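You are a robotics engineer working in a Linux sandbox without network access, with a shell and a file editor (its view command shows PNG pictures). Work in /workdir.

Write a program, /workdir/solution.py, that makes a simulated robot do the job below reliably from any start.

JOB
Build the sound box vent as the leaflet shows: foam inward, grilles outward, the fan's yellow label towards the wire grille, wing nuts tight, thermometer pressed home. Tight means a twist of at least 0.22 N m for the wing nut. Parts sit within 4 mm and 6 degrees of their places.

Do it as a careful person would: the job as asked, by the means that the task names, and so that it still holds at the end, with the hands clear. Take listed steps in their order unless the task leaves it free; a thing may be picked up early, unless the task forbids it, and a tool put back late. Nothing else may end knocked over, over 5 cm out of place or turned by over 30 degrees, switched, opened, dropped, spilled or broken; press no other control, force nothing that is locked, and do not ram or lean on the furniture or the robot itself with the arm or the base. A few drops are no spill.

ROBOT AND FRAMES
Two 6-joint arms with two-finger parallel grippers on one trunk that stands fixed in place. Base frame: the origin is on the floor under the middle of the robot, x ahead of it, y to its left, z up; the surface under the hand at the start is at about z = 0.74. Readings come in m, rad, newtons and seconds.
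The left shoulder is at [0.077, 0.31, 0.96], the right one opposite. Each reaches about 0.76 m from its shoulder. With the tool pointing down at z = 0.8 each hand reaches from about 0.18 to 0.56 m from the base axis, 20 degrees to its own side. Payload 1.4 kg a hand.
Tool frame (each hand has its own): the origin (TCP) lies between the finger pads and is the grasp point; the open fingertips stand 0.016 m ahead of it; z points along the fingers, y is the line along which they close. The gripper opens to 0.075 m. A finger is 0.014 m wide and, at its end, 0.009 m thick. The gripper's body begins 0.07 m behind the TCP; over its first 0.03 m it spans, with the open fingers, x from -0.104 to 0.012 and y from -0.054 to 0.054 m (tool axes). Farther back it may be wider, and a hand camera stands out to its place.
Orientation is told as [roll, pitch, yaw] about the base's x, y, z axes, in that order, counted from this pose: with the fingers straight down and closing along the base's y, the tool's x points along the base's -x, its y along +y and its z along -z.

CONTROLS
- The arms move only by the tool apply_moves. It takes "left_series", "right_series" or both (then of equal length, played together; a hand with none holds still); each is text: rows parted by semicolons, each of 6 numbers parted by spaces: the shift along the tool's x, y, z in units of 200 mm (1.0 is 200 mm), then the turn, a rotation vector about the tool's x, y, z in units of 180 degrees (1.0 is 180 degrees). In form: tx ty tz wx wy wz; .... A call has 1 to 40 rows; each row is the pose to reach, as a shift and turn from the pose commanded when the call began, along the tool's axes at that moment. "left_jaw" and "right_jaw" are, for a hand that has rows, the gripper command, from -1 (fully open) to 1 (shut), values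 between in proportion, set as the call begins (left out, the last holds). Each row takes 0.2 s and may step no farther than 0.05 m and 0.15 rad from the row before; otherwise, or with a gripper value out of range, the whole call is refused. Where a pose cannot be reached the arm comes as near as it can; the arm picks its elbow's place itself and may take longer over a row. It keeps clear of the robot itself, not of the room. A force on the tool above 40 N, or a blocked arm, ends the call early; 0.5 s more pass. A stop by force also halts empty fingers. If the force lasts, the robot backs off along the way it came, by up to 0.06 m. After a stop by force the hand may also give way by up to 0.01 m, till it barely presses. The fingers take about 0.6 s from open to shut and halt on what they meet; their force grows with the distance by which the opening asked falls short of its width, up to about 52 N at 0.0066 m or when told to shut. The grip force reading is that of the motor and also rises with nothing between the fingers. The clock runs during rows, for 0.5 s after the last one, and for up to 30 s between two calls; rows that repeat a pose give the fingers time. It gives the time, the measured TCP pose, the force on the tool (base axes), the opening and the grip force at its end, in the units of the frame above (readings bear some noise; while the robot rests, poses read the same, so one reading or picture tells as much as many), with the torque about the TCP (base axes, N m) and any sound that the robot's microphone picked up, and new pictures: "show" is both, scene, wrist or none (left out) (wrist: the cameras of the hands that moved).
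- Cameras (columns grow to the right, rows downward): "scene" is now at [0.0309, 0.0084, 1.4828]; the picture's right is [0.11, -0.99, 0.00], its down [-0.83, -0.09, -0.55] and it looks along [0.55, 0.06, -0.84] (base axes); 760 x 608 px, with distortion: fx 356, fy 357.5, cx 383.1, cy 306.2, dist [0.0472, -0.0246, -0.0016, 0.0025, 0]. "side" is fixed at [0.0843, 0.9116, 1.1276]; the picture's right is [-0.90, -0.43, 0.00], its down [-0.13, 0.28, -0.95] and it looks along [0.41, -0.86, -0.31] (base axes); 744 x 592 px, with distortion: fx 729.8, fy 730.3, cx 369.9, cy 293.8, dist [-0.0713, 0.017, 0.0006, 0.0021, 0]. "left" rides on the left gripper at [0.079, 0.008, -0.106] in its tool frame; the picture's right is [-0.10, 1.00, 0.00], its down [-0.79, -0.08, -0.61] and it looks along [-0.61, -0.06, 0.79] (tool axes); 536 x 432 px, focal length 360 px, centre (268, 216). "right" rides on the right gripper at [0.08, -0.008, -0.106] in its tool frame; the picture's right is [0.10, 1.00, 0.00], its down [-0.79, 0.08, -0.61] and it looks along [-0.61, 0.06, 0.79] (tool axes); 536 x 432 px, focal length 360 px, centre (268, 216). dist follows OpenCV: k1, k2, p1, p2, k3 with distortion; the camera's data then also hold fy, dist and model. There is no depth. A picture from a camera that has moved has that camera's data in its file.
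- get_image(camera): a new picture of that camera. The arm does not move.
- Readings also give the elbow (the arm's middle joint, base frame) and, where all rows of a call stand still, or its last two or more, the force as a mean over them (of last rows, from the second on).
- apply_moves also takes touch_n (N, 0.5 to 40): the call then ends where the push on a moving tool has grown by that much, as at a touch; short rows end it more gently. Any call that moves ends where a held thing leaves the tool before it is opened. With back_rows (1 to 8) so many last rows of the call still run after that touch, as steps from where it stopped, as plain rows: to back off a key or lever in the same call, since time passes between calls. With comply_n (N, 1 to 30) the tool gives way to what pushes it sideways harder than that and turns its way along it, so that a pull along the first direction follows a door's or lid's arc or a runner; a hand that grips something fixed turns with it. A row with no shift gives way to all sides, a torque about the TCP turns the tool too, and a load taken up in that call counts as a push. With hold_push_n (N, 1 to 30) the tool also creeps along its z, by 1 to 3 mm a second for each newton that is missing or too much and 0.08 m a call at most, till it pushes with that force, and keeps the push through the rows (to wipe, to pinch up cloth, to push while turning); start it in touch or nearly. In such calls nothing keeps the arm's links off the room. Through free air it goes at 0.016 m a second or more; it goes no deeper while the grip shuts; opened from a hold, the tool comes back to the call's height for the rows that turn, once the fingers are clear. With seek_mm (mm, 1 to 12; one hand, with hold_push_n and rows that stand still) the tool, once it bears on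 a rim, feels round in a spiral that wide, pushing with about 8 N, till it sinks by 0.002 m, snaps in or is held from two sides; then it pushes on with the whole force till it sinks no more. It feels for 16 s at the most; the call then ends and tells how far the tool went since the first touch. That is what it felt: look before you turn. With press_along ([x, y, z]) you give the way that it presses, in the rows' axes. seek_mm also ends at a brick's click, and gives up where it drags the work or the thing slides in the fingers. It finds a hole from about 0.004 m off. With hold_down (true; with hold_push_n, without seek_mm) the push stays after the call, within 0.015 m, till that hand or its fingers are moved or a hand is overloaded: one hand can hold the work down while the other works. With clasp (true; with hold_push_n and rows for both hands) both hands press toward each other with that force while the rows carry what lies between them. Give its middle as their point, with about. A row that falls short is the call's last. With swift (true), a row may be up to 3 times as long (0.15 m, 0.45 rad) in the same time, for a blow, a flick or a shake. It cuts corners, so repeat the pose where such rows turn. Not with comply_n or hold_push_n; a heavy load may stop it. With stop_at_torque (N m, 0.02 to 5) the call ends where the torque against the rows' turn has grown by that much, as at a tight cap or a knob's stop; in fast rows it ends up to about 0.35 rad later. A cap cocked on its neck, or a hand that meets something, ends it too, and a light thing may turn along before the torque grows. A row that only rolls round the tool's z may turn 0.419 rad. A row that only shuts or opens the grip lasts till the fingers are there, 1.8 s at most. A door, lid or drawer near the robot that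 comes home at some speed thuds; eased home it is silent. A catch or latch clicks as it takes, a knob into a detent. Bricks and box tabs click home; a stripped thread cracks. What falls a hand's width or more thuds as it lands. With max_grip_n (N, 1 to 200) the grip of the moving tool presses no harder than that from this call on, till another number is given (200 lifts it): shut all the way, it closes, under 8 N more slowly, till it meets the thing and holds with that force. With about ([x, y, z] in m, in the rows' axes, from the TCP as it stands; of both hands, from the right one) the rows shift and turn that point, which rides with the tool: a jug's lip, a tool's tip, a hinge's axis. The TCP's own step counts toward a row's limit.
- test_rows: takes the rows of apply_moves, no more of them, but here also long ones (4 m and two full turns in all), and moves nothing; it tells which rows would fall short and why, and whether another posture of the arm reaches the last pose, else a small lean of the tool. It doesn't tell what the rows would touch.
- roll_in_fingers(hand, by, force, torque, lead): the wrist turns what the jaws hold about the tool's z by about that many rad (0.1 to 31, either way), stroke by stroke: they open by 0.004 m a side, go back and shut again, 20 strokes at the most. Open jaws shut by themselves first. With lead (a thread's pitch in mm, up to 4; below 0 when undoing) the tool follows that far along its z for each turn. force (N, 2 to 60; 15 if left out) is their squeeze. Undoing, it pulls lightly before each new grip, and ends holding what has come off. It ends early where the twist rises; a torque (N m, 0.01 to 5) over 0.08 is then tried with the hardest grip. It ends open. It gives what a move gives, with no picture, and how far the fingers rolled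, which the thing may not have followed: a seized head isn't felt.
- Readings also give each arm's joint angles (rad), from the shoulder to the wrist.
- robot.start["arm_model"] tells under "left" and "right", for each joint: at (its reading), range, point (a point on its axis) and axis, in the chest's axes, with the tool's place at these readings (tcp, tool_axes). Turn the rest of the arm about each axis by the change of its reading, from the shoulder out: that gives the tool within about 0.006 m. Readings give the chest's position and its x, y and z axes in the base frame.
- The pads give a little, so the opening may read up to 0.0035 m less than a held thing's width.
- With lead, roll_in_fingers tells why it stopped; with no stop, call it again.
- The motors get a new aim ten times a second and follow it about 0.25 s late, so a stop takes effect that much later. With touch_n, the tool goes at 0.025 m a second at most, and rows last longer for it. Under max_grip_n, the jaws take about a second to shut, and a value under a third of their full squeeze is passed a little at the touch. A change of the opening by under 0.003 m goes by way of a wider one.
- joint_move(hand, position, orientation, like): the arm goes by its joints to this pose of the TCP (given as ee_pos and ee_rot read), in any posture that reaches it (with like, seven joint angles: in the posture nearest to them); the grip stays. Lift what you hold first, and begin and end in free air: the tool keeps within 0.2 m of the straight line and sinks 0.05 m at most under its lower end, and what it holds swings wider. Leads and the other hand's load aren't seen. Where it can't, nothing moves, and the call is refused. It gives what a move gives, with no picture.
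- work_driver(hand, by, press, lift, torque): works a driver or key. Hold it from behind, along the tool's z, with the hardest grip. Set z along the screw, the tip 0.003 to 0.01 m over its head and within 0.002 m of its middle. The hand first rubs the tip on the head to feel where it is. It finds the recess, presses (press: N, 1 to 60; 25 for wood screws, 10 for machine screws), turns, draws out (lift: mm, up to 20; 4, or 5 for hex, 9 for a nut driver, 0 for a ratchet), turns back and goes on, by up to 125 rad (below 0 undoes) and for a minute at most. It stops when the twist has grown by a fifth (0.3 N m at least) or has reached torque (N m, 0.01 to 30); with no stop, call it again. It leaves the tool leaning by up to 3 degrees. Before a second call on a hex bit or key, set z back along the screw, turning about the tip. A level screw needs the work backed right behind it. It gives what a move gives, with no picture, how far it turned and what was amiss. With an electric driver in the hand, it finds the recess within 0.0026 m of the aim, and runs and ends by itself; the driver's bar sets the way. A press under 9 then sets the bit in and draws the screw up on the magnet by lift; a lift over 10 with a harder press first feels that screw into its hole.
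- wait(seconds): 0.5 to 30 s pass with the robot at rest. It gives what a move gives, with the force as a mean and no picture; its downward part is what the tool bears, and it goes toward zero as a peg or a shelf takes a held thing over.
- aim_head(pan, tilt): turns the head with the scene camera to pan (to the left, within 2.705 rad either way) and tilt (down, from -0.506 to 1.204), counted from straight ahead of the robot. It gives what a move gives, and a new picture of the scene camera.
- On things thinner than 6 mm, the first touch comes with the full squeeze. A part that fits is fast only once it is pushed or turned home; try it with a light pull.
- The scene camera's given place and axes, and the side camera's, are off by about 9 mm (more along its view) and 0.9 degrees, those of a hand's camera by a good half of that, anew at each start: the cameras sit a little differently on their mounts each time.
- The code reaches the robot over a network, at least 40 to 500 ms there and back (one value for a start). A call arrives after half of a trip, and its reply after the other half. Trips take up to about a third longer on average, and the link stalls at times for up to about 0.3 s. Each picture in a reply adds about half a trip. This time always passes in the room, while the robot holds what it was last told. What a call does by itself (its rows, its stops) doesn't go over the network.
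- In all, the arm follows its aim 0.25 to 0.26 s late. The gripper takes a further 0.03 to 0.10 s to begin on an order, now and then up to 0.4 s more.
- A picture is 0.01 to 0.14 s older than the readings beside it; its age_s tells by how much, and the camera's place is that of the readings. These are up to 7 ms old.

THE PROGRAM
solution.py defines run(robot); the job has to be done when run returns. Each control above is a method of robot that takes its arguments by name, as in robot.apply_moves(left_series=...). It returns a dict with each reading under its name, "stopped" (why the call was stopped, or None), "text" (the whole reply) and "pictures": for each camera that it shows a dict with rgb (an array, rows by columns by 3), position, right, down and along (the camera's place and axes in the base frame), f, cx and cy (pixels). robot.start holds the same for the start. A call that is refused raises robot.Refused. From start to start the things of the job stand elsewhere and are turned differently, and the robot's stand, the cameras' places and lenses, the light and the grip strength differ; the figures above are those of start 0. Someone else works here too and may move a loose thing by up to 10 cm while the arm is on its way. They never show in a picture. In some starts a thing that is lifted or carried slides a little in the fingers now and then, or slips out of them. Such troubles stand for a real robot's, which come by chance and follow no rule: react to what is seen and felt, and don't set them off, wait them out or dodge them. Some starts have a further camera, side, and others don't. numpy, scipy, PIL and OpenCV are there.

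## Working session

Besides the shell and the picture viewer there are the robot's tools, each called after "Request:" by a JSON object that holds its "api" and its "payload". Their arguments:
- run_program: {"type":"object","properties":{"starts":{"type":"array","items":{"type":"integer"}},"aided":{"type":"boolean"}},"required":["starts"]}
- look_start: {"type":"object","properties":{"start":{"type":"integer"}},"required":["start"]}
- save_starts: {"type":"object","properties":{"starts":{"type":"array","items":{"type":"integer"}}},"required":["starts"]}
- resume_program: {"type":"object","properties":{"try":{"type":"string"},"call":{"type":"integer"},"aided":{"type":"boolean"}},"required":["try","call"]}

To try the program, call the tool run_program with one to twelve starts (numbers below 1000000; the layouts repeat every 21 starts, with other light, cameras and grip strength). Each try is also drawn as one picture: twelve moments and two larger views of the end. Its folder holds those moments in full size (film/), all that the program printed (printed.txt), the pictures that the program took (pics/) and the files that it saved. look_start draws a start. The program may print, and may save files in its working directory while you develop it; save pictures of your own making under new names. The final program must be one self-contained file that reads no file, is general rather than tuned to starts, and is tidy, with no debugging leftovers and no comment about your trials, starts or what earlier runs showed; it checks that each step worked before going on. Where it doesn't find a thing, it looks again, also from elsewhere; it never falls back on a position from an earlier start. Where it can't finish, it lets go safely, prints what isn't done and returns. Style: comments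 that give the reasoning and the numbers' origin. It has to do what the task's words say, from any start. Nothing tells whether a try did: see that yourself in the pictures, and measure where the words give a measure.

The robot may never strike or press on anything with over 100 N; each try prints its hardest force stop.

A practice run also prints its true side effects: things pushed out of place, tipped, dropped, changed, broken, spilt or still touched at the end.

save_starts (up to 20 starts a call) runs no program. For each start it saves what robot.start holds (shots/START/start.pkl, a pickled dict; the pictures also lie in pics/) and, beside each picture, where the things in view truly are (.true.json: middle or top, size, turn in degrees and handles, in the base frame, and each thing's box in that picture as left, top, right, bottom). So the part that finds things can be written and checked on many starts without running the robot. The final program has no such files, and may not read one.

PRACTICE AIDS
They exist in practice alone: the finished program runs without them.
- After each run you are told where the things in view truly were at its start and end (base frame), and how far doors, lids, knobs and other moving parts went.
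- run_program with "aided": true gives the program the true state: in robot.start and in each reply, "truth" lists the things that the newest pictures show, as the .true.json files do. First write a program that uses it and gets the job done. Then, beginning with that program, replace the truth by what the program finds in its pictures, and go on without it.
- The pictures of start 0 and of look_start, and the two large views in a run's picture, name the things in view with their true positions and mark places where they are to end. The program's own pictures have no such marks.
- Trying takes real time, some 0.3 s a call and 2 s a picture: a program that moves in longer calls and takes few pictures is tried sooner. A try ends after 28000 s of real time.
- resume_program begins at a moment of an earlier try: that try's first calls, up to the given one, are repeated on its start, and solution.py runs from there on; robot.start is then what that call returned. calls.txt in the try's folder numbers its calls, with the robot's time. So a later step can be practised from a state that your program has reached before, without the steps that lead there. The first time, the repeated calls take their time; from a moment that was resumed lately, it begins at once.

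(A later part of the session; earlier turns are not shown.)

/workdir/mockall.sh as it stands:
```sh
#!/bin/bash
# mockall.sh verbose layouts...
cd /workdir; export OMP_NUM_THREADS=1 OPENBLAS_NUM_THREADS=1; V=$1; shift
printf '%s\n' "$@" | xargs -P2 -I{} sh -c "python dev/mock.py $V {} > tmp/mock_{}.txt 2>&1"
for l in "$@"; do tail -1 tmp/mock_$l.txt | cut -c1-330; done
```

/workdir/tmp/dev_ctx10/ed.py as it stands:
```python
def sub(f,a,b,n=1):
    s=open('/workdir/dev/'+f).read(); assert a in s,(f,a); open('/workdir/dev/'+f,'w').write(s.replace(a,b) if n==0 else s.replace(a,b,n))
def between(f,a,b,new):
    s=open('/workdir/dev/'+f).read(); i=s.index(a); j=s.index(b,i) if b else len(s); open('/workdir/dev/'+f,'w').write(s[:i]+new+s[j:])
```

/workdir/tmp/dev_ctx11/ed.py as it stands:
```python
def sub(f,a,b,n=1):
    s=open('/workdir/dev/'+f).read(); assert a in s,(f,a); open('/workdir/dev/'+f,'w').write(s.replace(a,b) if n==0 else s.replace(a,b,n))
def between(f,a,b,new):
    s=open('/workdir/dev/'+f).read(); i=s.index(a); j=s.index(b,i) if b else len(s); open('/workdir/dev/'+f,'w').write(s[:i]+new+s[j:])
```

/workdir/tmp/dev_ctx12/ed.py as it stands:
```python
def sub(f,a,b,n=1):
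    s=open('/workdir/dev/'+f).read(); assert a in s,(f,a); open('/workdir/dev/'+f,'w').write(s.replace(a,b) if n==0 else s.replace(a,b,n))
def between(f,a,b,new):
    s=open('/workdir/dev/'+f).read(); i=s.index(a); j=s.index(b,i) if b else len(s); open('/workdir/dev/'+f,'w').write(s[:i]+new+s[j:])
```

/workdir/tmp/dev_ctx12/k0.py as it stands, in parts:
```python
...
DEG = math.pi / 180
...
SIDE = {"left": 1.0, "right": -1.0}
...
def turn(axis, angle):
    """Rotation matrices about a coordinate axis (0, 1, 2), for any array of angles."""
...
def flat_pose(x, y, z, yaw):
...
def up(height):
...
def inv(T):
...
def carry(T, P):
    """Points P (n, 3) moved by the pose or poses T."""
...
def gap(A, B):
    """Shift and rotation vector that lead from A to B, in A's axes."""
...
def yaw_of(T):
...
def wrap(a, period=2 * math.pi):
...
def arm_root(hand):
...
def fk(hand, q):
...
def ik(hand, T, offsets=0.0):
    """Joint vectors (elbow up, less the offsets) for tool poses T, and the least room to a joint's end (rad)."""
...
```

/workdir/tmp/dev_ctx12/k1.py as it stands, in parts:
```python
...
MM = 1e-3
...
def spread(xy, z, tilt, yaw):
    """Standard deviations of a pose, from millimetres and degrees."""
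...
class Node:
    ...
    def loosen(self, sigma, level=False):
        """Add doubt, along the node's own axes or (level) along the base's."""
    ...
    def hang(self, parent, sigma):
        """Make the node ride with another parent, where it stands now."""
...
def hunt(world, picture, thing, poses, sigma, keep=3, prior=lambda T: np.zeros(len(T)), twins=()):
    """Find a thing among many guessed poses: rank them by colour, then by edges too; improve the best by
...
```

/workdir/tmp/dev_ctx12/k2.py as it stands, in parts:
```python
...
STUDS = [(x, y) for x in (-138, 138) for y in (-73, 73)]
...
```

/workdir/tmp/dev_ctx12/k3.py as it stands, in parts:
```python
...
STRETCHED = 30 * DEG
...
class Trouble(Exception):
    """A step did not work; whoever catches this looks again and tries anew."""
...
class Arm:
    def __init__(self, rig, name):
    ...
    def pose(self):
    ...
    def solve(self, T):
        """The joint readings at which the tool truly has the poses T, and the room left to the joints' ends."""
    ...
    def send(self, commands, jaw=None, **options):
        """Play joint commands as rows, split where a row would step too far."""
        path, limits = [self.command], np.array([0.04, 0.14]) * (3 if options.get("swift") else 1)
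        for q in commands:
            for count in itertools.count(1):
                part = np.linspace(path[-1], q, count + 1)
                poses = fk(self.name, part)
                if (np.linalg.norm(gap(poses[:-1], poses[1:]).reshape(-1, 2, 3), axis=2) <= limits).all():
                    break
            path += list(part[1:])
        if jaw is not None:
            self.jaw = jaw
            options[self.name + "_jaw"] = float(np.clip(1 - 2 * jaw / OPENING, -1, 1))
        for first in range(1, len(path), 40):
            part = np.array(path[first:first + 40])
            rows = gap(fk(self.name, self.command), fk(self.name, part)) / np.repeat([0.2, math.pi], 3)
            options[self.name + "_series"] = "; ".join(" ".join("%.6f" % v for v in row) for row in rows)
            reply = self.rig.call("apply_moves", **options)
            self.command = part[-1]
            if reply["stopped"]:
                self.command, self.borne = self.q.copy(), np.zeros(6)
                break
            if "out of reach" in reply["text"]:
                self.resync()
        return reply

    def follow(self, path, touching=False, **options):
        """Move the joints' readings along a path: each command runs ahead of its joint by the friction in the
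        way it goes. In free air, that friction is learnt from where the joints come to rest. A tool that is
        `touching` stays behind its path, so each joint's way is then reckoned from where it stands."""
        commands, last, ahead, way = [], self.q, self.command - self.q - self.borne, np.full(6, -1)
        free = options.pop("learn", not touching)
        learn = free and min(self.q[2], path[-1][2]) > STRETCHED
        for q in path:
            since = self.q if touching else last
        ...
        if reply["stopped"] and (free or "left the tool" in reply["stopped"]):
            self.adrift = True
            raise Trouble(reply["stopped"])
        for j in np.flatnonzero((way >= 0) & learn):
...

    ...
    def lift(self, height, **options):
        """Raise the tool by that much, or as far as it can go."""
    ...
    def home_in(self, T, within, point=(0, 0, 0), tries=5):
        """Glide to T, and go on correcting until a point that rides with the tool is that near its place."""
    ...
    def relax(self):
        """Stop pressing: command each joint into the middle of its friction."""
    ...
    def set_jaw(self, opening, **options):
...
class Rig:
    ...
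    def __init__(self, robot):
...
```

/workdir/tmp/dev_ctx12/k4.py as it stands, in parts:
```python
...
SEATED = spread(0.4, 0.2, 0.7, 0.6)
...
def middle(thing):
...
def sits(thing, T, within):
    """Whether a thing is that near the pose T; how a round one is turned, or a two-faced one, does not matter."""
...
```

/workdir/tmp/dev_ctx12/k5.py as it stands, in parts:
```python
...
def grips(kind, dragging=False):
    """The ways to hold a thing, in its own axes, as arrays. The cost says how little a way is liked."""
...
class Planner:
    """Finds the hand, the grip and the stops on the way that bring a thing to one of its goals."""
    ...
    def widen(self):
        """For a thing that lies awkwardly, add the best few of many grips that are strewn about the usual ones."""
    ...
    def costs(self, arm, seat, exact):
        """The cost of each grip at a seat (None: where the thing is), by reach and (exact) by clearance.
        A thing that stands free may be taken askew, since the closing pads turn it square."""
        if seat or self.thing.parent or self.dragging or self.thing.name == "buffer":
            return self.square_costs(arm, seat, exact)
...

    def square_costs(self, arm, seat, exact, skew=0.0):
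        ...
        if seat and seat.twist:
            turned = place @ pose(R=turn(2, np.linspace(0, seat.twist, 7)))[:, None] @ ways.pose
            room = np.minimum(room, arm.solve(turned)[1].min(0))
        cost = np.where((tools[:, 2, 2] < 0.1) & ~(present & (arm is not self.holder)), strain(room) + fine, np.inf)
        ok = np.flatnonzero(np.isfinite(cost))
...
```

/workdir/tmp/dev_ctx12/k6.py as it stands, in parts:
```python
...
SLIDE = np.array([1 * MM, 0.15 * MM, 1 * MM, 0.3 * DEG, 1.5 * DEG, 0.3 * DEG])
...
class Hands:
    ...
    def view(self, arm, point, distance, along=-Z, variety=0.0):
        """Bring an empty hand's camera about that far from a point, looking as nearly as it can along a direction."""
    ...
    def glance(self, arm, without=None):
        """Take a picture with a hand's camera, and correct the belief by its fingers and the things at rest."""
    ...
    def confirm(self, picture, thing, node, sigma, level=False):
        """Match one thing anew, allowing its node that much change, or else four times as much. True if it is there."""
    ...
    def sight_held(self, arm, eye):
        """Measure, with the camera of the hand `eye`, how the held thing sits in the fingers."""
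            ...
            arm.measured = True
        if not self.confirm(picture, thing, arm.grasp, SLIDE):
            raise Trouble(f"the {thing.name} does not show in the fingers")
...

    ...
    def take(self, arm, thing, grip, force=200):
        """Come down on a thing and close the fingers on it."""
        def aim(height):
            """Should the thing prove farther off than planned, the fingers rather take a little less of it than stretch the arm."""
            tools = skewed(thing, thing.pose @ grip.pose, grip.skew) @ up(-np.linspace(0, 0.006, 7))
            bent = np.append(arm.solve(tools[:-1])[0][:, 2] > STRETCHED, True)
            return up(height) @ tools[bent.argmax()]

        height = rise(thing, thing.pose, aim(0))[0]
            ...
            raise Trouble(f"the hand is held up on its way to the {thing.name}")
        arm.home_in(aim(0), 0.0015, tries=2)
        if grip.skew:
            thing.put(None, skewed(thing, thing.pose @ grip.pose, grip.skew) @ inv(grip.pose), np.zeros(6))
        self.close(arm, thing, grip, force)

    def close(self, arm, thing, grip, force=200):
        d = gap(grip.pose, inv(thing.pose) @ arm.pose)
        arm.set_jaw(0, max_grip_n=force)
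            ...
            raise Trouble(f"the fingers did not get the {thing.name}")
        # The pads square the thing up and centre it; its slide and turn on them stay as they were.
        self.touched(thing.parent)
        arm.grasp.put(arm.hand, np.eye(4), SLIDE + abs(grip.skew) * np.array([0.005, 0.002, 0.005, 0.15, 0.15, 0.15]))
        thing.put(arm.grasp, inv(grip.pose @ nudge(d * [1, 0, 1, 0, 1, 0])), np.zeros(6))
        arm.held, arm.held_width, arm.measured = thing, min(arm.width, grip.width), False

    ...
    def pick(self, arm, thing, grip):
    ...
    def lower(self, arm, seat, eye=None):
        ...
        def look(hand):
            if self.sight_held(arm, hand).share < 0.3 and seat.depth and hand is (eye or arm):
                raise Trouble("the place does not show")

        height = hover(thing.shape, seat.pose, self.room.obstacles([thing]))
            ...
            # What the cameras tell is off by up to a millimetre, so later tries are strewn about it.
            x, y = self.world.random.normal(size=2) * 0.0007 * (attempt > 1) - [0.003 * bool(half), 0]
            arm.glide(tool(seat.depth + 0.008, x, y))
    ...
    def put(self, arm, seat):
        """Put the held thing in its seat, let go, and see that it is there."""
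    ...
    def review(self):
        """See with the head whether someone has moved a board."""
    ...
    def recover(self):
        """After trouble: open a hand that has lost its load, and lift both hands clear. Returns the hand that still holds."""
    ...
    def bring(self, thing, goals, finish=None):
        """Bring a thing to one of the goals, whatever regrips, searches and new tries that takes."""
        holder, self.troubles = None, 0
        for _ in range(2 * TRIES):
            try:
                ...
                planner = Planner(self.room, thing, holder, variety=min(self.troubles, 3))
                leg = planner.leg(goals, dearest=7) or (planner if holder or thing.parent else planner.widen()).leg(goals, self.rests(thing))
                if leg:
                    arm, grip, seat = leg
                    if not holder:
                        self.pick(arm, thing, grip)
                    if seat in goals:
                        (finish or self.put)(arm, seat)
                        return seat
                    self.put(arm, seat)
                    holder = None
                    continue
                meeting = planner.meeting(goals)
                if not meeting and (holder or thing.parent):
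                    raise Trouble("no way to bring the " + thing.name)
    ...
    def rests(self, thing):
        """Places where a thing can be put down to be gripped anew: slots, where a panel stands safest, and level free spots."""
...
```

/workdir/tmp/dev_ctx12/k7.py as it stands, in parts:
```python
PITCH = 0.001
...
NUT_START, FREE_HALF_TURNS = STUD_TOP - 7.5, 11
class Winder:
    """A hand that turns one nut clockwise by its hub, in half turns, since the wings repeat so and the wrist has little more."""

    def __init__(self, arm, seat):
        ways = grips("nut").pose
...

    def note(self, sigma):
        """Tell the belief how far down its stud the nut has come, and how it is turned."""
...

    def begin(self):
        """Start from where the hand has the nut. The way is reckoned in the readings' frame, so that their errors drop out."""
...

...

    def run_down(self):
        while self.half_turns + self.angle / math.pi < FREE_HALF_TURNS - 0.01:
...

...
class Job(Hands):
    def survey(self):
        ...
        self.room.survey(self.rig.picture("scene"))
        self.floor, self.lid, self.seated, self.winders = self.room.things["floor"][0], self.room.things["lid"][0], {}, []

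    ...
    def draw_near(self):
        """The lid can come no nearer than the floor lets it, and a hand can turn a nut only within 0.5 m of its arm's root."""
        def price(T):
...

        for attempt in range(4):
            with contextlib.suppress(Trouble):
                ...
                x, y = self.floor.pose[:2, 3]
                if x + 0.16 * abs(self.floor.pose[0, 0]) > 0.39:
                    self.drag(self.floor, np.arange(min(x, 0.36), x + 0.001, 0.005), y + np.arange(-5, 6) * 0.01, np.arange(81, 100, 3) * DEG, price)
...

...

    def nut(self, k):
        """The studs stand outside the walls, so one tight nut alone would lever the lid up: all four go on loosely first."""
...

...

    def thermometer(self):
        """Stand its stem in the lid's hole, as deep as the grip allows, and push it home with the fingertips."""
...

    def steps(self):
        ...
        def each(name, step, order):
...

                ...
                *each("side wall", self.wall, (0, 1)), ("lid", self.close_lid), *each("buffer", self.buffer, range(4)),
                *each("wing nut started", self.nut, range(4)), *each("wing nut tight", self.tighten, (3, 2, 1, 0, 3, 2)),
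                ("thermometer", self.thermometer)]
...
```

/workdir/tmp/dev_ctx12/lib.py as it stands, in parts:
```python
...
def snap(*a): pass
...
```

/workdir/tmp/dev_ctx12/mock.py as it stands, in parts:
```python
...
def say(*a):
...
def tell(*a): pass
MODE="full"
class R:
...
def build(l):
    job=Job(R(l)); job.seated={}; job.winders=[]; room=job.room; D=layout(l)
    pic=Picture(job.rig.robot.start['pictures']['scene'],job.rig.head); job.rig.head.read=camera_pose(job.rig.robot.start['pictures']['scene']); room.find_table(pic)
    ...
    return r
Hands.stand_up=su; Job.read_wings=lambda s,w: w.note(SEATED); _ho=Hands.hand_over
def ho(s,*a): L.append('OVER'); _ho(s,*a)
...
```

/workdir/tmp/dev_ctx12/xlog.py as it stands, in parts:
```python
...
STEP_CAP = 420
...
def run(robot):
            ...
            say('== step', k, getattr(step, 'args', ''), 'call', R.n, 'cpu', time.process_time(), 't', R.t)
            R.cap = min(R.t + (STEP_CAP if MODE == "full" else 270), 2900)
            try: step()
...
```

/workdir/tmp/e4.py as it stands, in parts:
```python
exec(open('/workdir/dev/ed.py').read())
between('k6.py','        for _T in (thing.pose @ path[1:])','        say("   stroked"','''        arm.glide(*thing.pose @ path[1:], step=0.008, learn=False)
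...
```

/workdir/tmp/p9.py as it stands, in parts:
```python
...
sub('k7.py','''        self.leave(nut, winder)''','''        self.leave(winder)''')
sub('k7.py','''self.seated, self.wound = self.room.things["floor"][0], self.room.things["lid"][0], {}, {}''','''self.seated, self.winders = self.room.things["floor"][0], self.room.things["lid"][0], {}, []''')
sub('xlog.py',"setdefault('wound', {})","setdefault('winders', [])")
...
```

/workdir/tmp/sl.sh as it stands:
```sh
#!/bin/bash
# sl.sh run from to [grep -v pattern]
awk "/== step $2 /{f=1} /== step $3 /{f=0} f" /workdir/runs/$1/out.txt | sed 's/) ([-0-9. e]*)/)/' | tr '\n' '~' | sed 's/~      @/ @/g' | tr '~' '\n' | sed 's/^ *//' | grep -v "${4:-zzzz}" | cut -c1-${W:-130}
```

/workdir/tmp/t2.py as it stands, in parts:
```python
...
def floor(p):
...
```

```bash
cd /workdir; export OMP_NUM_THREADS=1 OPENBLAS_NUM_THREADS=1; cat > tmp/e1.py <<'E'
exec(open('/workdir/dev/ed.py').read())
# A: stops
sub('k3.py','''                self.command, self.borne = self.q.copy(), np.zeros(6)
                break
''','''                # A stop sets the command of both arms to about where they stand.
                for arm in self.rig.arms.values():
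                    arm.command, arm.borne, arm.adrift = arm.q.copy(), np.zeros(6), True
                break
''')
sub('k3.py','''            self.adrift = True
            raise Trouble(reply["stopped"])''','''            raise Trouble(reply["stopped"])''')
# B: the nut's yaw, and a sure grip on it
sub('k6.py','''        if not self.confirm(picture, thing, arm.grasp, SLIDE):''','''        if not self.confirm(picture, thing, arm.grasp, SLIDE + (thing.name == "nut") * spread(0, 0, 0, 3)):''')
sub('k6.py','''            bent = np.append(arm.solve(tools[:-1])[0][:, 2] > STRETCHED, True)
            return up(height) @ tools[bent.argmax()]
''','''            elbow = np.minimum(arm.solve(tools)[0][:, 2], STRETCHED)
            return up(height) @ tools[(elbow + 1e-4 * np.arange(7) * (elbow < STRETCHED)).argmax() * (thing.name not in ("buffer", "nut"))]
''')
sub('k6.py','''        arm.home_in(aim(0), 0.0015, tries=2)
        if grip.skew:''','''        arm.home_in(aim(0), 0.0015, tries=2)
        if thing.name in ("buffer", "nut"):
            arm.home_in(aim(0), 0.0025, tries=3)
            # The pads have 6 mm of a nut's hub in height, and as much to either side.
            if thing.name == "nut" and np.linalg.norm(gap(arm.pose, aim(0))[:3]) > 0.0035:
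                raise Trouble("the hand does not come to rest on the nut")
        if grip.skew:''')
sub('k6.py','''        # The pads square the thing up and centre it; its slide and turn on them stay as they were.''','''        # The pads square the thing up and centre it; its slide and turn on them stay as they were, as does the way a nut's wings point.''')
sub('k6.py','''d * [1, 0, 1, 0, 1, 0]''','''d * [1, 0, 1, 0, 1, thing.name == "nut"]''')
sub('k5.py','''self.dragging or self.thing.name == "buffer":''','''self.dragging or self.thing.name in ("buffer", "nut"):''')
sub('k5.py','''            turned = place @ pose(R=turn(2, np.linspace(0, seat.twist, 7)))[:, None] @ ways.pose
            room = np.minimum(room, arm.solve(turned)[1].min(0))
''','''            turned = place @ pose(R=turn(2, np.linspace(-0.05, 1, 8) * seat.twist))[:, None] @ ways.pose
            room = np.minimum(room, arm.solve(up(0.02) @ turned)[1].min(0))
            # A hand that leans by more than 8 degrees wrenches at what it turns; a regrip is better than that.
            fine += 250 * (1 + tools[:, 2, 2])
''')
sub('k6.py','''            if self.sight_held(arm, hand).share < 0.3 and seat.depth and hand is (eye or arm):
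                raise Trouble("the place does not show")
''','''            # On a level spot, a thing that does not show well can still be put down by feel.
            with contextlib.suppress(*[Trouble] * (self.troubles > 2 and not seat.depth)):
                if self.sight_held(arm, hand).share < 0.3 and seat.depth and hand is (eye or arm):
                    raise Trouble("the place does not show")
''')
sub('k6.py','''size=2) * 0.0007 * (attempt > 1) -''','''size=2) * (0.0007 + 0.0005 * bool(self.troubles)) * (attempt > 1) -''')
sub('k6.py','''                leg = planner.leg(goals, dearest=7) or (planner''','''                # After three troubles with one grip, another grip is the best hope.
                leg = holder and self.troubles - gripped >= 3 and planner.leg([seat for seat in self.rests(thing) if not seat.depth])
                leg = leg or planner.leg(goals, dearest=7) or (planner''')
sub('k6.py','''        holder, self.troubles = None, 0
''','''        holder, gripped, self.troubles = None, 0, 0
''')
sub('k6.py','''                    if not holder:
                        self.pick(arm, thing, grip)
                    if seat in goals:''','''                    if not holder:
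                        gripped = self.troubles
                        self.pick(arm, thing, grip)
                    if seat in goals:''')
sub('k6.py','''                meeting = planner.meeting(goals)
                if not meeting and (holder or thing.parent):''','''                if not any(np.isfinite(planner.costs(arm, seat, False)).any() for arm in planner.arms for seat in goals):
                    raise Trouble(f"the place of the {thing.name} is out of reach")
                meeting = planner.meeting(goals)
                if not meeting and (holder or thing.parent):''')
# C: the winder
between('k7.py','    def __init__(self, arm, seat):','    def note(','''    def __init__(self, nut, seat):
        self.nut, self.seat, self.half_turns, self.angle = nut, seat, 0, 0.0

''')
between('k7.py','    def begin(self):','    def run_down(','''    def begin(self, arm):
        """Start from where the hand has the nut. Of the arm's errors only the joints' offsets tell in a turn; the rest drop out."""
        ways = grips("nut").pose
        grip = ways[np.abs(ways - inv(self.nut.pose) @ arm.pose).sum((1, 2)).argmin()]
        self.arm, self.offsets, self.axis = arm, arm.offsets, inv(arm.pose) @ pose(self.nut.pose[:3, 3])
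        self.centred = pose(inv(grip)[:3, 3], self.axis[:3, :3])
        self.start = fk(arm.name, arm.q + self.offsets) @ self.axis @ flat_pose(0, 0, self.half_turns * PITCH / 2, self.angle)
        self.note(SEATED)
        # How much higher than planned the hand is to close, and how far it sags below its aim.
        arm.held, self.higher, self.sag = None, 0.0, 0.0

    def turn_to(self, angle, step, pause=0, **options):
        """After a pause of so many rows, turn the hand in rows of that step, as deep as the thread leads.
        Returns the torque at rest, or None if the turn was stopped."""
        arm, angles = self.arm, np.linspace(self.angle, angle, 1 + max(1, math.ceil(abs(angle - self.angle) / step - 1e-6)))[1:]
        level = self.higher - (self.half_turns + 0.5) * PITCH / 2
        path = ik(arm.name, self.start @ flat_pose(0, 0, level + self.sag, -angles) @ inv(self.axis), self.offsets)[0]
        # The wrist follows about half a row later than the rest of the arm.
        path[:-1, 3:] += 0.5 * np.diff(path[:, 3:], axis=0)
        reply = arm.follow([arm.q] * pause + list(path), learn=False, swift=step > 0.15, **options)
        at = inv(self.start) @ fk(arm.name, arm.q + self.offsets) @ self.axis
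        reached = (1 - yaw_of(at)) % (2 * math.pi) - 1
        say("   twist", self.half_turns, angle / DEG, reached / DEG, reply["t"], (at[:3, 3] - level * Z) * 1e3, self.higher * 1e3, arm.force, np.array(reply[arm.name + "_wrist_torque"]) * 100, arm.width * 1e3)
        self.angle = reached if reply["stopped"] else angle
        if arm.jaw:
            self.sag = np.clip(self.sag + 0.7 * (level - at[2, 3]), -0.003, 0.005)
        elif not 0.008 < arm.width < 0.023:
            raise Trouble("the fingers have lost the nut")
        return None if reply["stopped"] else reply[arm.name + "_wrist_torque"][2]

    def regrip(self):
        """Go back round the wings with open fingers, and take the hub anew, in the middle of the pads."""
        arm, self.axis = self.arm, self.centred
        self.half_turns += 1
        for _ in range(3):
            self.turn_to(0, 0.35, 2, jaw=0.056)
            arm.set_jaw(0)
            if 0.011 < arm.width < 0.017:
                return
            # Fingers that stand wider than the hub have caught the buffer below it; narrower, they are too high.
            say("   regrip", arm.width * 1e3)
            self.higher = np.clip(self.higher + 0.0015 * np.sign(arm.width - 0.014), -0.003, 0.003)
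        if not 0.008 < arm.width < 0.023:
            raise Trouble("the fingers do not find the nut")

    def advance(self, by, step, **options):
        if self.angle > math.pi - 0.01:
            self.regrip()
        return self.turn_to(min(self.angle + by, math.pi), step, **options)

''')
between('k7.py','    def nut(self, k):','    def thermometer(self):','''    def screw(self, work, k):
        """Work on a nut, which is first brought to a stud if it is not on one."""
        nut = self.room.things["nut"][k]
        for _ in range(3):
            if nut not in self.winders:
                self.winders[nut] = Winder(nut, self.bring(nut, self.studs("nut", NUT_START, -math.pi), self.lower))
            if self.wind(self.winders[nut], work):
                return
            del self.winders[nut]
            nut.hang(None, np.zeros(6))
            nut.sure = False
        raise Trouble("a wing nut does not stay on its stud")

    def wind(self, winder, work):
        """Take a nut on its stud, work on it and let go; after trouble, look at it and begin anew. False if it is not there."""
        for attempt in range(5):
            try:
                arm = next((arm for arm in self.arms.values() if arm.held), None)
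                if not arm:
                    arm, grip, _ = Planner(self.room, winder.nut, variety=attempt).leg([winder.seat]) or [None] * 3
                    if not arm:
                        raise Trouble("no hand can turn the nut")
                    self.take(arm, winder.nut, grip)
                winder.begin(arm)
                work(winder)
                arm.relax()
                arm.set_jaw(0.056)
                arm.lift(0.035)
                self.floor.loosen(spread(2, 0, 0, 1), True)
                if self.read_wings(arm, winder):
                    return True
            except Trouble as trouble:
                say("  TROUBLE", trouble, self.rig.robot.n)
                self.floor.loosen(spread(4, 0, 0, 1.5), True)
                self.recover()
            if not self.find_wings(winder):
                return False
        raise Trouble("a wing nut cannot be turned")

    def find_wings(self, winder):
        for look in range(4):
            with contextlib.suppress(Trouble):
                if look == 2:
                    self.review()
                winder.note(SEATED)
                arm = self.arms["left" if middle(winder.nut)[1] > 0 else "right"]
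                self.view(arm, middle(winder.nut), 0.18, variety=0.1)
                if self.read_wings(arm, winder):
                    return True
        return False

    def read_wings(self, arm, winder):
        """See whether a nut is on its stud, and how it is turned: the hub slips in the pads until the wings bear on them."""
        nut, done = winder.nut, winder.half_turns * math.pi + winder.angle
        winder.note(SEATED)
        picture, T = self.glance(arm, nut), nut.pose
        merit = hunt(self.world, picture, nut, T @ flat_pose(0, 0, 0, np.arange(-15, 15) * 6 * DEG), spread(1, 2, 0.5, 4))
        say("   wings", merit, *self.world.note, gap(T, nut.pose)[:3] * 1e3, gap(T, nut.pose)[3:] / DEG)
        snap(self, picture, nut)  # DEV
        there = merit > 0.4 and sits(nut, T, spread(4, 8, 15, 1))
        if there:
            # A half turn that is all but done counts as done, so that the next grip has the whole range before it.
            turns, angle = divmod(done - wrap(yaw_of(inv(T) @ nut.pose), math.pi) + 0.15, math.pi)
            winder.half_turns, winder.angle = int(turns), angle - 0.15
        winder.note(SEATED)
        tell(self, nut)  # DEV
        tell(self, self.lid)  # DEV
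        return there

''')
sub('k7.py','''*each("wing nut started", self.nut, range(4)), *each("wing nut tight", self.tighten, (3, 2, 1, 0, 3, 2)),''',
'''# The studs stand outside the walls, so one tight nut alone would lever the lid up: all four go on loosely first.
                *each("wing nut started", functools.partial(self.screw, Winder.run_down), range(4)),
                *each("wing nut tight", functools.partial(self.screw, Winder.tighten), (3, 2, 1, 0, 3, 2)),''')
sub('k7.py','''self.room.things["lid"][0], {}, []''','''self.room.things["lid"][0], {}, {}''')
# D: when to draw the floor near
between('k7.py','''        """The lid can come no nearer''','''        for attempt in range(4):''','''        """The lid can come no nearer than the floor lets it, and an upright hand can turn a nut only within 0.46 m of its arm's root."""
        def farthest(T):
            studs = carry(T, np.insert(np.array(STUDS) * MM, 2, 0, axis=1))
            return np.min([np.linalg.norm((studs - arm_root(hand))[..., :2], axis=-1) for hand in SIDE], 0).max(-1)

        def price(T):
            return 40 * T[:, 0, 3] + 150 * np.maximum(farthest(T) - 0.445, 0) + 5 * np.abs(T[:, 0, 0]) + 10 * np.abs(T[:, 1, 3] - y)

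''')
sub('k7.py','''abs(self.floor.pose[0, 0]) > 0.39:''','''abs(self.floor.pose[0, 0]) > 0.39 or farthest(self.floor.pose) > 0.46:''')
sub('mock.py','job.winders=[]','job.winders={}')
sub('mock.py','Job.read_wings=lambda s,w: w.note(SEATED)','Job.read_wings=lambda s,a,w: w.note(SEATED) or True')
E
python tmp/e1.py; grep -n "^def spread" -A4 dev/k*.py; time ONLY="(2,3)" ./mockall.sh 1 $(seq 0 20); grep -h "plan floor" tmp/mock_{?,??}.txt | cut -c1-120
```

```text
dev/k1.py:94:def spread(xy, z, tilt, yaw):
dev/k1.py-95-    """Standard deviations of a pose, from millimetres and degrees."""
dev/k1.py-96-    return np.array([xy * MM, xy * MM, z * MM, tilt * DEG, tilt * DEG, yaw * DEG])
dev/k1.py-97-
dev/k1.py-98-
0  [] calls 0 rows 0 cpu 0
1 floL [] calls 10 rows 107 cpu 1
2 floR [] calls 10 rows 104 cpu 1
3 floL [] calls 10 rows 106 cpu 1
4 floL [] calls 10 rows 100 cpu 1
5 floR [] calls 10 rows 106 cpu 1
6 floL [] calls 10 rows 103 cpu 1
7 floR [] calls 10 rows 105 cpu 2
8 floR [] calls 10 rows 104 cpu 2
9 floR [] calls 10 rows 105 cpu 1
10 floL [] calls 10 rows 106 cpu 1
11 floL [] calls 10 rows 109 cpu 1
12 floR [] calls 10 rows 104 cpu 1
13 floR [] calls 10 rows 105 cpu 1
14  [] calls 0 rows 0 cpu 0
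15  [] calls 0 rows 0 cpu 0
16 floL [] calls 10 rows 109 cpu 1
17  [] calls 0 rows 0 cpu 0
18 floR [] calls 10 rows 101 cpu 1
19 floL [] calls 10 rows 101 cpu 1
20 floR [] calls 10 rows 103 cpu 2
  plan floor ((left [0.0 -74.0 9.0] [0.0 0.0 -1.0] table360,50,-90)) 16.99 2 0
  plan floor ((right [0.0 -74.0 9.0] [0.0 0.0 -1.0] table360,-100,-84)) 17.48 2 0
  plan floor ((left [0.0 -74.0 9.0] [0.0 0.0 -1.0] table360,90,-93)) 17.32 2 0
  plan floor ((left [0.0 -74.0 9.0] [0.0 0.0 -1.0] table420,99,-99)) 25.71 2 0
  plan floor ((right [0.0 -74.0 9.0] [0.0 0.0 -1.0] table360,-10,-90)) 17.01 2 0
  plan floor ((left [0.0 -74.0 9.0] [0.0 0.0 -1.0] table410,23,-93)) 20.67 2 0
  plan floor ((right [0.0 -74.0 9.0] [0.0 0.0 -1.0] table405,-28,-87)) 20.04 2 0
  plan floor ((right [0.0 -74.0 9.0] [0.0 0.0 -1.0] table405,-46,-84)) 20.29 2 0
  plan floor ((right [0.0 -74.0 9.0] [0.0 0.0 -1.0] table360,-77,-90)) 17.06 2 0
  plan floor ((left [0.0 -74.0 9.0] [0.0 0.0 -1.0] table365,72,-90)) 17.56 2 0
  plan floor ((left [0.0 -74.0 9.0] [0.0 0.0 -1.0] table365,62,-90)) 17.18 2 0
  plan floor ((right [0.0 -74.0 9.0] [0.0 0.0 -1.0] table400,2,-90)) 18.94 2 0
  plan floor ((right [0.0 -74.0 9.0] [0.0 0.0 -1.0] table360,-63,-90)) 16.96 2 0
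  plan floor ((left [0.0 -74.0 9.0] [0.0 0.0 -1.0] table360,50,-90)) 16.99 2 0
  plan floor ((right [0.0 -74.0 9.0] [0.0 0.0 -1.0] table410,-92,-81)) 23.39 2 0
  plan floor ((left [0.0 74.0 9.0] [0.0 0.0 -1.0] table405,44,84)) 20.58 2 0
  plan floor ((right [0.0 -74.0 9.0] [0.0 0.0 -1.0] table405,-48,-84)) 20.69 2 0
real	0m21.404s
user	0m34.962s
sys	0m4.712s
```

```bash
cd /workdir; export OMP_NUM_THREADS=1 OPENBLAS_NUM_THREADS=1; time ONLY="(17,27)" ./mockall.sh 1 $(seq 0 20); for l in 4 18 8 3; do grep -h "plan nut" tmp/mock_$l.txt | cut -c1-170; done
```

```text
0 nutR nutR nutR nutL nutR nutL nutL nutL nutR nutR nutL nutL [] calls 265 rows 2899 cpu 12
1 nutR nutR nutR nutL nutR nutL nutL nutL nutR nutR nutL nutL [] calls 276 rows 3019 cpu 10
2 nutR nutR nutR nutR nutL nutL nutR nutR nutR nutL nutR [] calls 260 rows 2840 cpu 6
3 nutR nutR nutR nutL nutR nutL nutL nutL nutR nutR nutL nutL [] calls 276 rows 3013 cpu 7
4 nutR nutR nutR nutL nutR nutL nutL nutL nutR nutR nutL nutL [] calls 276 rows 3042 cpu 15
5 nutR nutR nutR nutL nutR nutL nutL nutL nutR nutR nutL nutL [] calls 275 rows 3001 cpu 8
6 nutR nutR nutR nutL nutR nutL nutL nutL nutR nutR nutL nutL [] calls 276 rows 3037 cpu 9
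7 nutR nutR nutR nutL nutR nutL nutL nutL nutR nutR nutL nutL [] calls 275 rows 3011 cpu 9
8 nutR nutR nutR nutR nutL nutL nutR nutR nutR nutL nutR [] calls 260 rows 2855 cpu 10
9 nutR nutR nutR nutR nutL nutL nutR nutR nutR nutL nutR [] calls 260 rows 2869 cpu 7
10 nutR nutR nutR nutL nutR nutL nutL nutL nutR nutR nutL nutL [] calls 276 rows 3014 cpu 10
11 nutR nutR nutR nutL nutR nutL nutL nutL nutR nutR nutL nutL [] calls 276 rows 3020 cpu 10
12 nutR nutR nutR nutL nutR nutR nutR nutL nutL nutR nutL nutR nutL nutR [] calls 306 rows 3326 cpu 14
13 nutR nutR nutR nutR nutL nutL nutR nutR nutR nutL nutR [] calls 260 rows 2872 cpu 6
14 nutR nutR nutR nutR nutL nutL nutR nutR nutR nutL nutR [] calls 250 rows 2755 cpu 7
15 nutR nutR nutR nutR nutL nutL nutR nutR nutR nutL nutR [] calls 250 rows 2770 cpu 9
16 nutR nutR nutR nutL nutR nutL nutL nutL nutR nutR nutL nutL [] calls 276 rows 3017 cpu 10
17 nutR nutR nutR nutL nutR nutL nutL nutL nutR nutR nutL nutL [] calls 265 rows 2882 cpu 7
18 nutR nutR nutR nutR nutR nutL nutL nutR nutR nutR nutL nutR [] calls 274 rows 2967 cpu 10
19 nutR nutR nutR nutL nutR nutL nutL nutL nutR nutR nutL nutL [] calls 276 rows 3034 cpu 11
20 nutR nutR nutR nutR nutL nutL nutR nutR nutR nutL nutR [] calls 260 rows 2860 cpu 10
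  plan nut ((right [-0.1 0.0 19.6] [0.1 0.0 -1.0] floor326,-26,141)) 6.17 2 0
  plan nut ((right [-0.1 0.0 19.6] [0.1 0.0 -1.0] floor471,-49,121)) 8.01 2 0
  plan nut ((right [-2.3 0.0 20.3] [0.3 0.0 -1.0] table445,25,40) (left [-2.0 0.0 18.6] [0.0 0.0 -1.0] floor369,247,-99)) 9.32 4 0
  plan nut ((left [-2.0 0.0 18.6] [0.0 0.0 -1.0] floor369,247,-99)) 3.38 2 0
  plan nut ((right [-2.3 0.0 20.3] [0.3 0.0 -1.0] table445,25,40) (left [0.1 0.0 19.6] [-0.1 0.0 -1.0] floor514,224,-99)) 12.15 4 0
  plan nut ((left [0.1 0.0 19.6] [-0.1 0.0 -1.0] floor514,224,-99)) 6.22 2 0
  plan nut ((left [0.1 0.0 19.6] [-0.1 0.0 -1.0] floor514,224,-99)) 5.98 2 0
  plan nut ((left [-2.0 0.0 18.6] [0.0 0.0 -1.0] floor369,247,-99)) 3.05 2 0
  plan nut ((right [-0.1 0.0 19.6] [0.1 0.0 -1.0] floor471,-49,121)) 8.30 2 0
  plan nut ((right [2.0 0.0 18.6] [0.0 0.0 -1.0] floor326,-26,141)) 3.10 2 0
  plan nut ((left [0.1 0.0 19.6] [-0.1 0.0 -1.0] floor514,224,-99)) 5.98 2 0
  plan nut ((left [-2.0 0.0 18.6] [0.0 0.0 -1.0] floor369,247,-99)) 3.05 2 0
  plan nut ((right [2.0 0.0 18.6] [0.0 0.0 -1.0] floor359,-240,99)) 3.54 2 0
  plan nut ((right [-0.1 0.0 19.6] [0.1 0.0 -1.0] floor316,33,139)) 5.99 2 0
  plan nut ((right [-2.3 0.0 20.3] [0.3 0.0 -1.0] table470,-375,-20) (right [-0.1 0.0 19.6] [0.1 0.0 -1.0] floor504,-217,99)) 11.71 3 0
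  plan nut ((right [-0.1 0.0 19.6] [0.1 0.0 -1.0] floor504,-217,99)) 5.92 2 0
  plan nut ((right [-4.5 0.0 20.6] [0.4 0.0 -0.9] table445,0,60) (left [-0.1 0.0 19.6] [0.1 0.0 -1.0] floor461,56,59)) 13.36 4 0
  plan nut ((left [-0.1 0.0 19.6] [0.1 0.0 -1.0] floor461,56,59)) 6.96 2 0
  plan nut ((left [-0.1 0.0 19.6] [0.1 0.0 -1.0] floor461,56,59)) 6.21 2 0
  plan nut ((right [-0.1 0.0 19.6] [0.1 0.0 -1.0] floor504,-217,99)) 5.84 2 0
  plan nut ((right [2.0 0.0 18.6] [0.0 0.0 -1.0] floor316,33,139)) 3.25 2 0
  plan nut ((right [2.0 0.0 18.6] [0.0 0.0 -1.0] floor359,-240,99)) 3.04 2 0
  plan nut ((left [-0.1 0.0 19.6] [0.1 0.0 -1.0] floor461,56,59)) 6.21 2 0
  plan nut ((right [-0.1 0.0 19.6] [0.1 0.0 -1.0] floor504,-217,99)) 5.84 2 0
  plan nut ((right [2.0 0.0 18.6] [0.0 0.0 -1.0] floor347,-191,116)) 3.33 2 0
  plan nut ((right [-0.1 0.0 19.6] [0.1 0.0 -1.0] floor492,-176,96)) 5.91 2 0
  plan nut ((right [-0.1 0.0 19.6] [0.1 0.0 -1.0] floor318,84,136)) 6.04 2 0
  plan nut ((right [-2.3 0.0 20.3] [0.3 0.0 -1.0] table445,25,60) (left [-0.1 0.0 19.6] [0.1 0.0 -1.0] floor463,99,56)) 12.11 4 0
  plan nut ((left [-0.1 0.0 19.6] [0.1 0.0 -1.0] floor463,99,56)) 6.14 2 0
  plan nut ((left [-0.1 0.0 19.6] [0.1 0.0 -1.0] floor463,99,56)) 5.76 2 0
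  plan nut ((right [-0.1 0.0 19.6] [0.1 0.0 -1.0] floor318,84,136)) 5.95 2 0
  plan nut ((right [-0.1 0.0 19.6] [0.1 0.0 -1.0] floor492,-176,96)) 5.81 2 0
  plan nut ((right [2.0 0.0 18.6] [0.0 0.0 -1.0] floor347,-191,116)) 3.06 2 0
  plan nut ((left [-0.1 0.0 19.6] [0.1 0.0 -1.0] floor463,99,56)) 5.77 2 0
  plan nut ((right [-0.1 0.0 19.6] [0.1 0.0 -1.0] floor318,84,136)) 5.99 2 0
  plan nut ((right [2.0 0.0 18.6] [0.0 0.0 -1.0] floor280,-44,127)) 3.24 2 0
  plan nut ((right [2.0 0.0 18.6] [0.0 0.0 -1.0] floor426,-52,127)) 4.12 2 0
  plan nut ((right [2.0 0.0 18.6] [0.0 0.0 -1.0] table345,-25,60) (left [2.0 0.0 18.6] [0.0 0.0 -1.0] floor294,232,67)) 8.58 4 0
  plan nut ((left [2.0 0.0 18.6] [0.0 0.0 -1.0] floor294,232,67)) 3.27 2 0
  plan nut ((right [2.0 0.0 18.6] [0.0 0.0 -1.0] table345,-25,60) (left [2.0 0.0 18.6] [0.0 0.0 -1.0] floor440,224,67)) 8.64 4 0
  plan nut ((left [2.0 0.0 18.6] [0.0 0.0 -1.0] floor440,224,67)) 3.32 2 0
  plan nut ((left [2.0 0.0 18.6] [0.0 0.0 -1.0] floor440,224,67)) 3.11 2 0
  plan nut ((left [2.0 0.0 18.6] [0.0 0.0 -1.0] floor294,232,67)) 3.04 2 0
  plan nut ((right [2.0 0.0 18.6] [0.0 0.0 -1.0] floor426,-52,127)) 4.04 2 0
  plan nut ((right [2.0 0.0 18.6] [0.0 0.0 -1.0] floor280,-44,127)) 3.06 2 0
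  plan nut ((left [2.0 0.0 18.6] [0.0 0.0 -1.0] floor440,224,67)) 3.12 2 0
  plan nut ((left [2.0 0.0 18.6] [0.0 0.0 -1.0] floor294,232,67)) 3.04 2 0
real	2m6.687s
user	3m43.198s
sys	0m14.791s
```

```bash
cd /workdir; W=130 tmp/sl.sh 033_start234 8 9 | grep -v "^confirm\|^aim" | head -70
```

```text
== step 8 (louvre 0) call 127 cpu 91.26 t 337.80
plan louvre ((left [33.0 1.5 73.0] [0.1 0.0 -1.0] floor440,122,-89) (left [33.0 1.5 73.0] [0.3 0.0 -1.0] floor381,231,1)) 7.29 3 0
glance left 0.46 0.70 [-4.2 -1.2 0.0] [-0.1 -1.1 -0.0] @129
width 0.0137 0.01502 grip off [-0.8 -0.3 0.8] [0.0 -0.2 -0.0]
lifted 23.00 [0.1 -0.7 -3.2]
glance left 0.49 0.78 [-0.4 -3.4 0.1] [0.5 -0.0 -0.1] @137
glance left 0.46 0.80 [1.2 3.3 -0.2] [-0.3 0.4 0.4] @142
down 5.95 [2.5 2.4 8.2] [-2.6 -7.3 -0.1] [-0.6 -0.3 2.0]
down 5.88 [-7.9 1.9 6.1] [0.2 -0.8 -0.3] [3.3 -0.3 3.8]
down 5.40 [-6.9 1.5 5.4] [0.5 0.0 -0.0] [2.2 2.2 12.7]
glance left 0.44 0.79 [0.1 2.6 -0.2] [-0.6 0.3 -0.1] @150
down 9.78 [1.6 0.6 11.9] [-2.9 -7.1 -0.1] [-0.2 1.3 3.5]
down 5.71 [4.2 -1.5 8.2] [-2.7 -8.2 -0.3] [-4.1 0.3 2.3]
down 5.76 [-4.7 -0.2 6.2] [-0.0 -1.6 -0.4] [3.8 -1.1 3.4]
down 6.08 [-2.3 -1.3 6.0] [-0.1 0.1 -0.1] [-4.4 3.5 5.7]
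down 5.49 [1.7 0.5 7.6] [-3.1 -7.1 -0.0] [0.3 0.9 2.3]
down 5.86 [-5.0 0.5 6.3] [0.4 -1.4 -0.5] [2.4 -1.1 3.6]
down 5.78 [-2.9 0.1 5.9] [0.3 -0.2 0.0] [-3.9 3.5 6.1]
glance left 0.44 0.81 [-0.3 1.7 0.0] [-0.3 0.1 0.2] @168
down 8.35 [5.6 0.3 10.9] [-2.9 -8.6 -0.2] [0.7 0.2 5.7]
down 8.33 [4.0 0.4 10.5] [-2.8 -7.3 0.2] [-4.3 1.1 2.5]
down 8.30 [-0.2 1.2 9.1] [0.3 -2.7 -0.1] [1.4 -0.1 6.5]
down 8.18 [1.8 0.6 8.5] [0.1 -0.9 0.3] [-4.7 2.8 6.6]
TROUBLE the louvre does not go home 175
plan louvre ((left [34.4 1.0 74.1] [0.2 0.0 -1.0] floor440,122,-89) (left [33.0 1.5 73.0] [0.3 0.0 -1.0] floor382,231,1)) 7.25 3 0
glance left 0.49 0.81 [-0.8 -4.4 0.3] [0.7 -0.1 -0.3] @178
glance left 0.47 0.82 [1.4 2.6 -0.1] [-0.3 0.3 0.5] @183
down 8.46 [2.4 1.2 10.7] [-2.9 -7.3 -0.2] [0.8 -0.5 3.1]
down 7.80 [1.2 0.6 10.0] [-2.1 -7.2 -0.2] [-3.6 0.2 2.5]
down 7.71 [-5.8 2.5 8.3] [0.4 -1.9 0.3] [3.1 0.2 4.0]
down 8.17 [-3.6 2.4 8.3] [0.3 -0.3 0.3] [-3.2 2.9 7.8]
glance left 0.46 0.81 [-0.6 1.4 -0.5] [-0.3 -0.0 -0.0] @194
down 8.74 [2.2 0.8 10.9] [-2.6 -7.3 -0.2] [-1.8 0.7 3.2]
down 8.82 [0.7 2.3 11.0] [-2.7 -7.2 0.2] [-5.0 0.4 0.6]
down 8.73 [-3.5 1.9 9.4] [0.2 -2.3 0.1] [3.5 0.2 5.0]
down 9.14 [-0.0 1.9 9.4] [0.2 -0.9 0.5] [-4.5 2.2 7.0]
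down 8.58 [0.9 2.6 10.7] [-2.9 -7.2 -0.2] [0.2 0.3 4.6]
down 8.48 [2.2 0.8 10.7] [-2.1 -7.4 -0.1] [-3.5 0.6 5.6]
down 9.11 [-0.7 3.8 10.0] [0.8 -3.0 0.1] [3.2 -0.3 6.0]
down 9.44 [1.3 3.4 9.8] [0.6 -1.2 0.2] [-5.3 2.1 6.3]
glance left 0.48 0.81 [0.3 0.8 -0.4] [-0.2 0.1 0.1] @213
down 9.89 [4.6 1.1 12.3] [-2.9 -8.0 -0.3] [0.1 -0.1 4.7]
down 9.48 [4.2 2.2 11.9] [-1.8 -8.1 0.0] [-3.0 1.5 5.1]
down 9.60 [2.2 4.5 10.9] [0.2 -4.1 0.5] [2.1 -0.6 12.2]
down 10.15 [5.1 5.8 10.9] [1.0 -2.2 0.9] [-1.0 2.3 11.8]
TROUBLE the louvre does not go home 222
find rack False 3.05 (0.65 47368.57 20695.56) 241 [473.4 380.6 749.7] [0.0 0.0 1.0] 1.07
find tray False 3.27 (0.77 28286.75 12377.28) 12673 [402.3 -214.7 758.9] [0.0 -0.0 1.0] 0.82
find floor False 3.00 (0.70 26885.87 12907.47) 10609 [385.1 90.3 806.6] [0.0 -0.0 1.0] -88.71
find lid False 3.55 (0.82 17274.23 7421.23) 11329 [589.4 94.7 754.3] [0.0 0.0 1.0] -88.71
plan louvre ((left [34.0 0.8 74.1] [0.2 0.0 -1.0] floor328,120,91) (left [0.0 1.5 73.0] [-0.1 -0.0 -1.0] floor382,231,1)) 7.78 5 0
glance left 0.46 0.74 [-1.8 2.2 -0.0] [-0.5 -0.2 -0.1] @227
glance left 0.44 0.65 [-1.0 0.6 -0.8] [-0.3 0.1 0.2] @232
down 9.85 [-1.3 -0.1 12.0] [-3.0 7.0 0.2] [-0.1 -0.1 4.6]
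down 9.22 [-2.5 0.9 11.4] [-2.3 7.4 0.0] [1.5 -1.0 8.5]
down 5.97 [8.5 -1.1 6.2] [-0.2 0.9 0.3] [-2.3 0.1 5.1]
down -0.59 [5.1 -3.2 -0.9] [-0.4 -0.9 0.1] [-1.2 1.0 4.6]
glance left 0.52 0.71 [1.7 -1.4 0.1] [0.7 0.5 -0.1] @241
lies [1.3 -0.2 -1.2] [0.2 -0.2 0.1]
plan louvre ((left [0.0 1.5 73.0] [-0.1 -0.0 -1.0] floor382,230,1)) 5.80 2 0
glance left 0.42 0.73 [0.7 -0.7 -0.7] [0.7 0.3 0.1] @243
width 0.0135 0.01502 grip off [-0.8 0.1 -1.3] [-0.0 -0.4 -0.2]
lifted 108.15 [0.2 0.0 -2.2]
glance left 0.43 0.67 [-4.6 -0.9 0.7] [-0.0 -0.8 0.2] @249
down 6.94 [4.0 1.2 9.2] [0.0 -7.5 0.1] [0.5 -0.5 2.3]
down 3.60 [3.7 -0.8 5.8] [0.6 -7.2 0.0] [0.5 0.8 0.5]
down 0.18 [2.3 0.1 0.9] [0.2 -2.5 0.1] [-1.5 0.3 1.2]
down -0.78 [2.4 0.1 -0.6] [-0.0 -0.6 0.2] [-3.2 -0.2 0.9]
glance left 0.34 0.71 [3.0 0.5 -0.5] [-0.3 0.8 -0.0] @263
lies [0.1 -0.1 0.1] [-0.1 0.0 -0.4]
```

```bash
cd /workdir; export OMP_NUM_THREADS=1 OPENBLAS_NUM_THREADS=1; cat > tmp/e2.py <<'E'
exec(open('/workdir/dev/ed.py').read())
sub('k6.py','''        holder, gripped, self.troubles = None, 0, 0
''','''        def rests():
            """A place that has been tried is not used a second time."""
            return [seat for seat in self.rests(thing) if all(np.linalg.norm(seat.pose[:3, 3] - place) > 0.05 for place in used)]

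        holder, used, gripped, self.troubles = None, [], 0, 0
''')
sub('k6.py','''for seat in self.rests(thing) if not seat.depth])''','''for seat in rests() if not seat.depth])''')
sub('k6.py','''planner.widen()).leg(goals, self.rests(thing))''','''planner.widen()).leg(goals, rests())''')
sub('k6.py','''                    self.put(arm, seat)
                    holder = None
''','''                    used += [seat.pose[:3, 3]] * bool(seat.depth)
                    self.put(arm, seat)
                    holder = None
''')
sub('k6.py','''"""A place that has been tried is not used a second time."""''','''"""A slot that has been tried is not used a second time."""''')
sub('xlog.py','''R.cap = min(R.t + (STEP_CAP if MODE == "full" else 270), 2900)''','''R.cap = min(R.t + (STEP_CAP * (1 + (k == 27)) if MODE == "full" else 270), 3200)''')
E
python tmp/e2.py; time ONLY="(27,28)" ./mockall.sh 1 $(seq 0 20); sed -n '/def survey/,/def place_table/p' dev/k4.py
```

```text
0 theR [] calls 23 rows 290 cpu 3
1 theR theR [] calls 48 rows 523 cpu 11
2 theR theR [] calls 47 rows 515 cpu 9
3 theR theR [] calls 48 rows 563 cpu 6
4 theR theR [] calls 48 rows 553 cpu 9
5 theR theR [] calls 47 rows 524 cpu 8
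6 theR theR [] calls 47 rows 562 cpu 16
7 theR [] calls 33 rows 413 cpu 2
8 theR theR [] calls 47 rows 529 cpu 9
9 theR theR [] calls 47 rows 506 cpu 9
10 theR theR [] calls 48 rows 543 cpu 11
11 theR theR [] calls 48 rows 548 cpu 8
12 theR [] calls 33 rows 412 cpu 2
13 RAKE theR theR [] calls 53 rows 617 cpu 24
14 theR [] calls 23 rows 310 cpu 9
15 theR theR [] calls 37 rows 402 cpu 9
16 theR theR [] calls 48 rows 532 cpu 9
17 theR [] calls 23 rows 311 cpu 4
18 theR theR [] calls 47 rows 500 cpu 8
19 RAKE theR theL [] calls 55 rows 677 cpu 28
20 theR theR [] calls 47 rows 561 cpu 8
    def survey(self, picture):
        """Find all things in the head's picture, the large ones first."""
        self.find_table(picture)
        for kind, contents in (("rack", RACKED), ("leaflet", {}), ("tray", ON_TRAY), ("floor", {}), ("lid", {})):
            board = self.add(kind)
            for name, places in contents.items():
                for at in places:
                    self.add(name, board, place(*at), SEATED if kind == "rack" else spread(1.5, 0.1, 0.1, 2))
            self.find(picture, board)
        for kind in ("fan", "baffle", "baffle", "baffle", "thermometer"):
            merit = self.find(picture, thing := self.add(kind))
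        # The thermometer is small and mirrors the table; a weak match would only stand in the way as a phantom.
        if merit < 1.8:
            thing.put(None, NOWHERE @ self.things["tray"][0].pose, np.zeros(6))
real	2m8.313s
user	3m50.812s
sys	0m10.782s
```

```bash
cd /workdir; export OMP_NUM_THREADS=1 OPENBLAS_NUM_THREADS=1; cat > tmp/e3.py <<'E'
exec(open('/workdir/dev/ed.py').read())
between('k6.py','''            """A slot that has been tried''','''        holder, used''','''            """A place that has been tried before is liked less."""
            seats = self.rests(thing)
            for seat in seats:
                seat.cost += 2 * sum(np.linalg.norm(seat.pose[:3, 3] - place) < 0.05 for place in used)
            return seats

''')
sub('k6.py','''used += [seat.pose[:3, 3]] * bool(seat.depth)''','''used.append(seat.pose[:3, 3])''')
E
python tmp/e3.py; time ONLY="(3,19)" ./mockall.sh 1 14 17; ./mk.sh; python -c "import ast;ast.parse(open('solution.py').read())"; tail -3 mk.sh; grep -n "^MODE" solution.py
```

```text
14 bafL bafL bafL fanR filL louL louR griL griR walL walL walL lidR lidR bufR bufR bufR bufR nutR nutR [] calls 362 rows 4086 cpu 23
17 bafL bafL bafL RAKE RAKE filL louL louR griL walL walL walL RAKE RAKE lidL bufR bufR bufR bufR bufL nutR nutR [(6, 'the fan cannot be reached')] calls 340 rows 3834 cpu 32
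cd /workdir; cat dev/k[0-9].py dev/xlog.py > solution.py
echo "MODE = ${1:-'full'}" >> solution.py
python -c "import ast;ast.parse(open('solution.py').read())"
2676:MODE = 'full'
real	0m33.232s
user	0m50.337s
sys	0m5.371s
```

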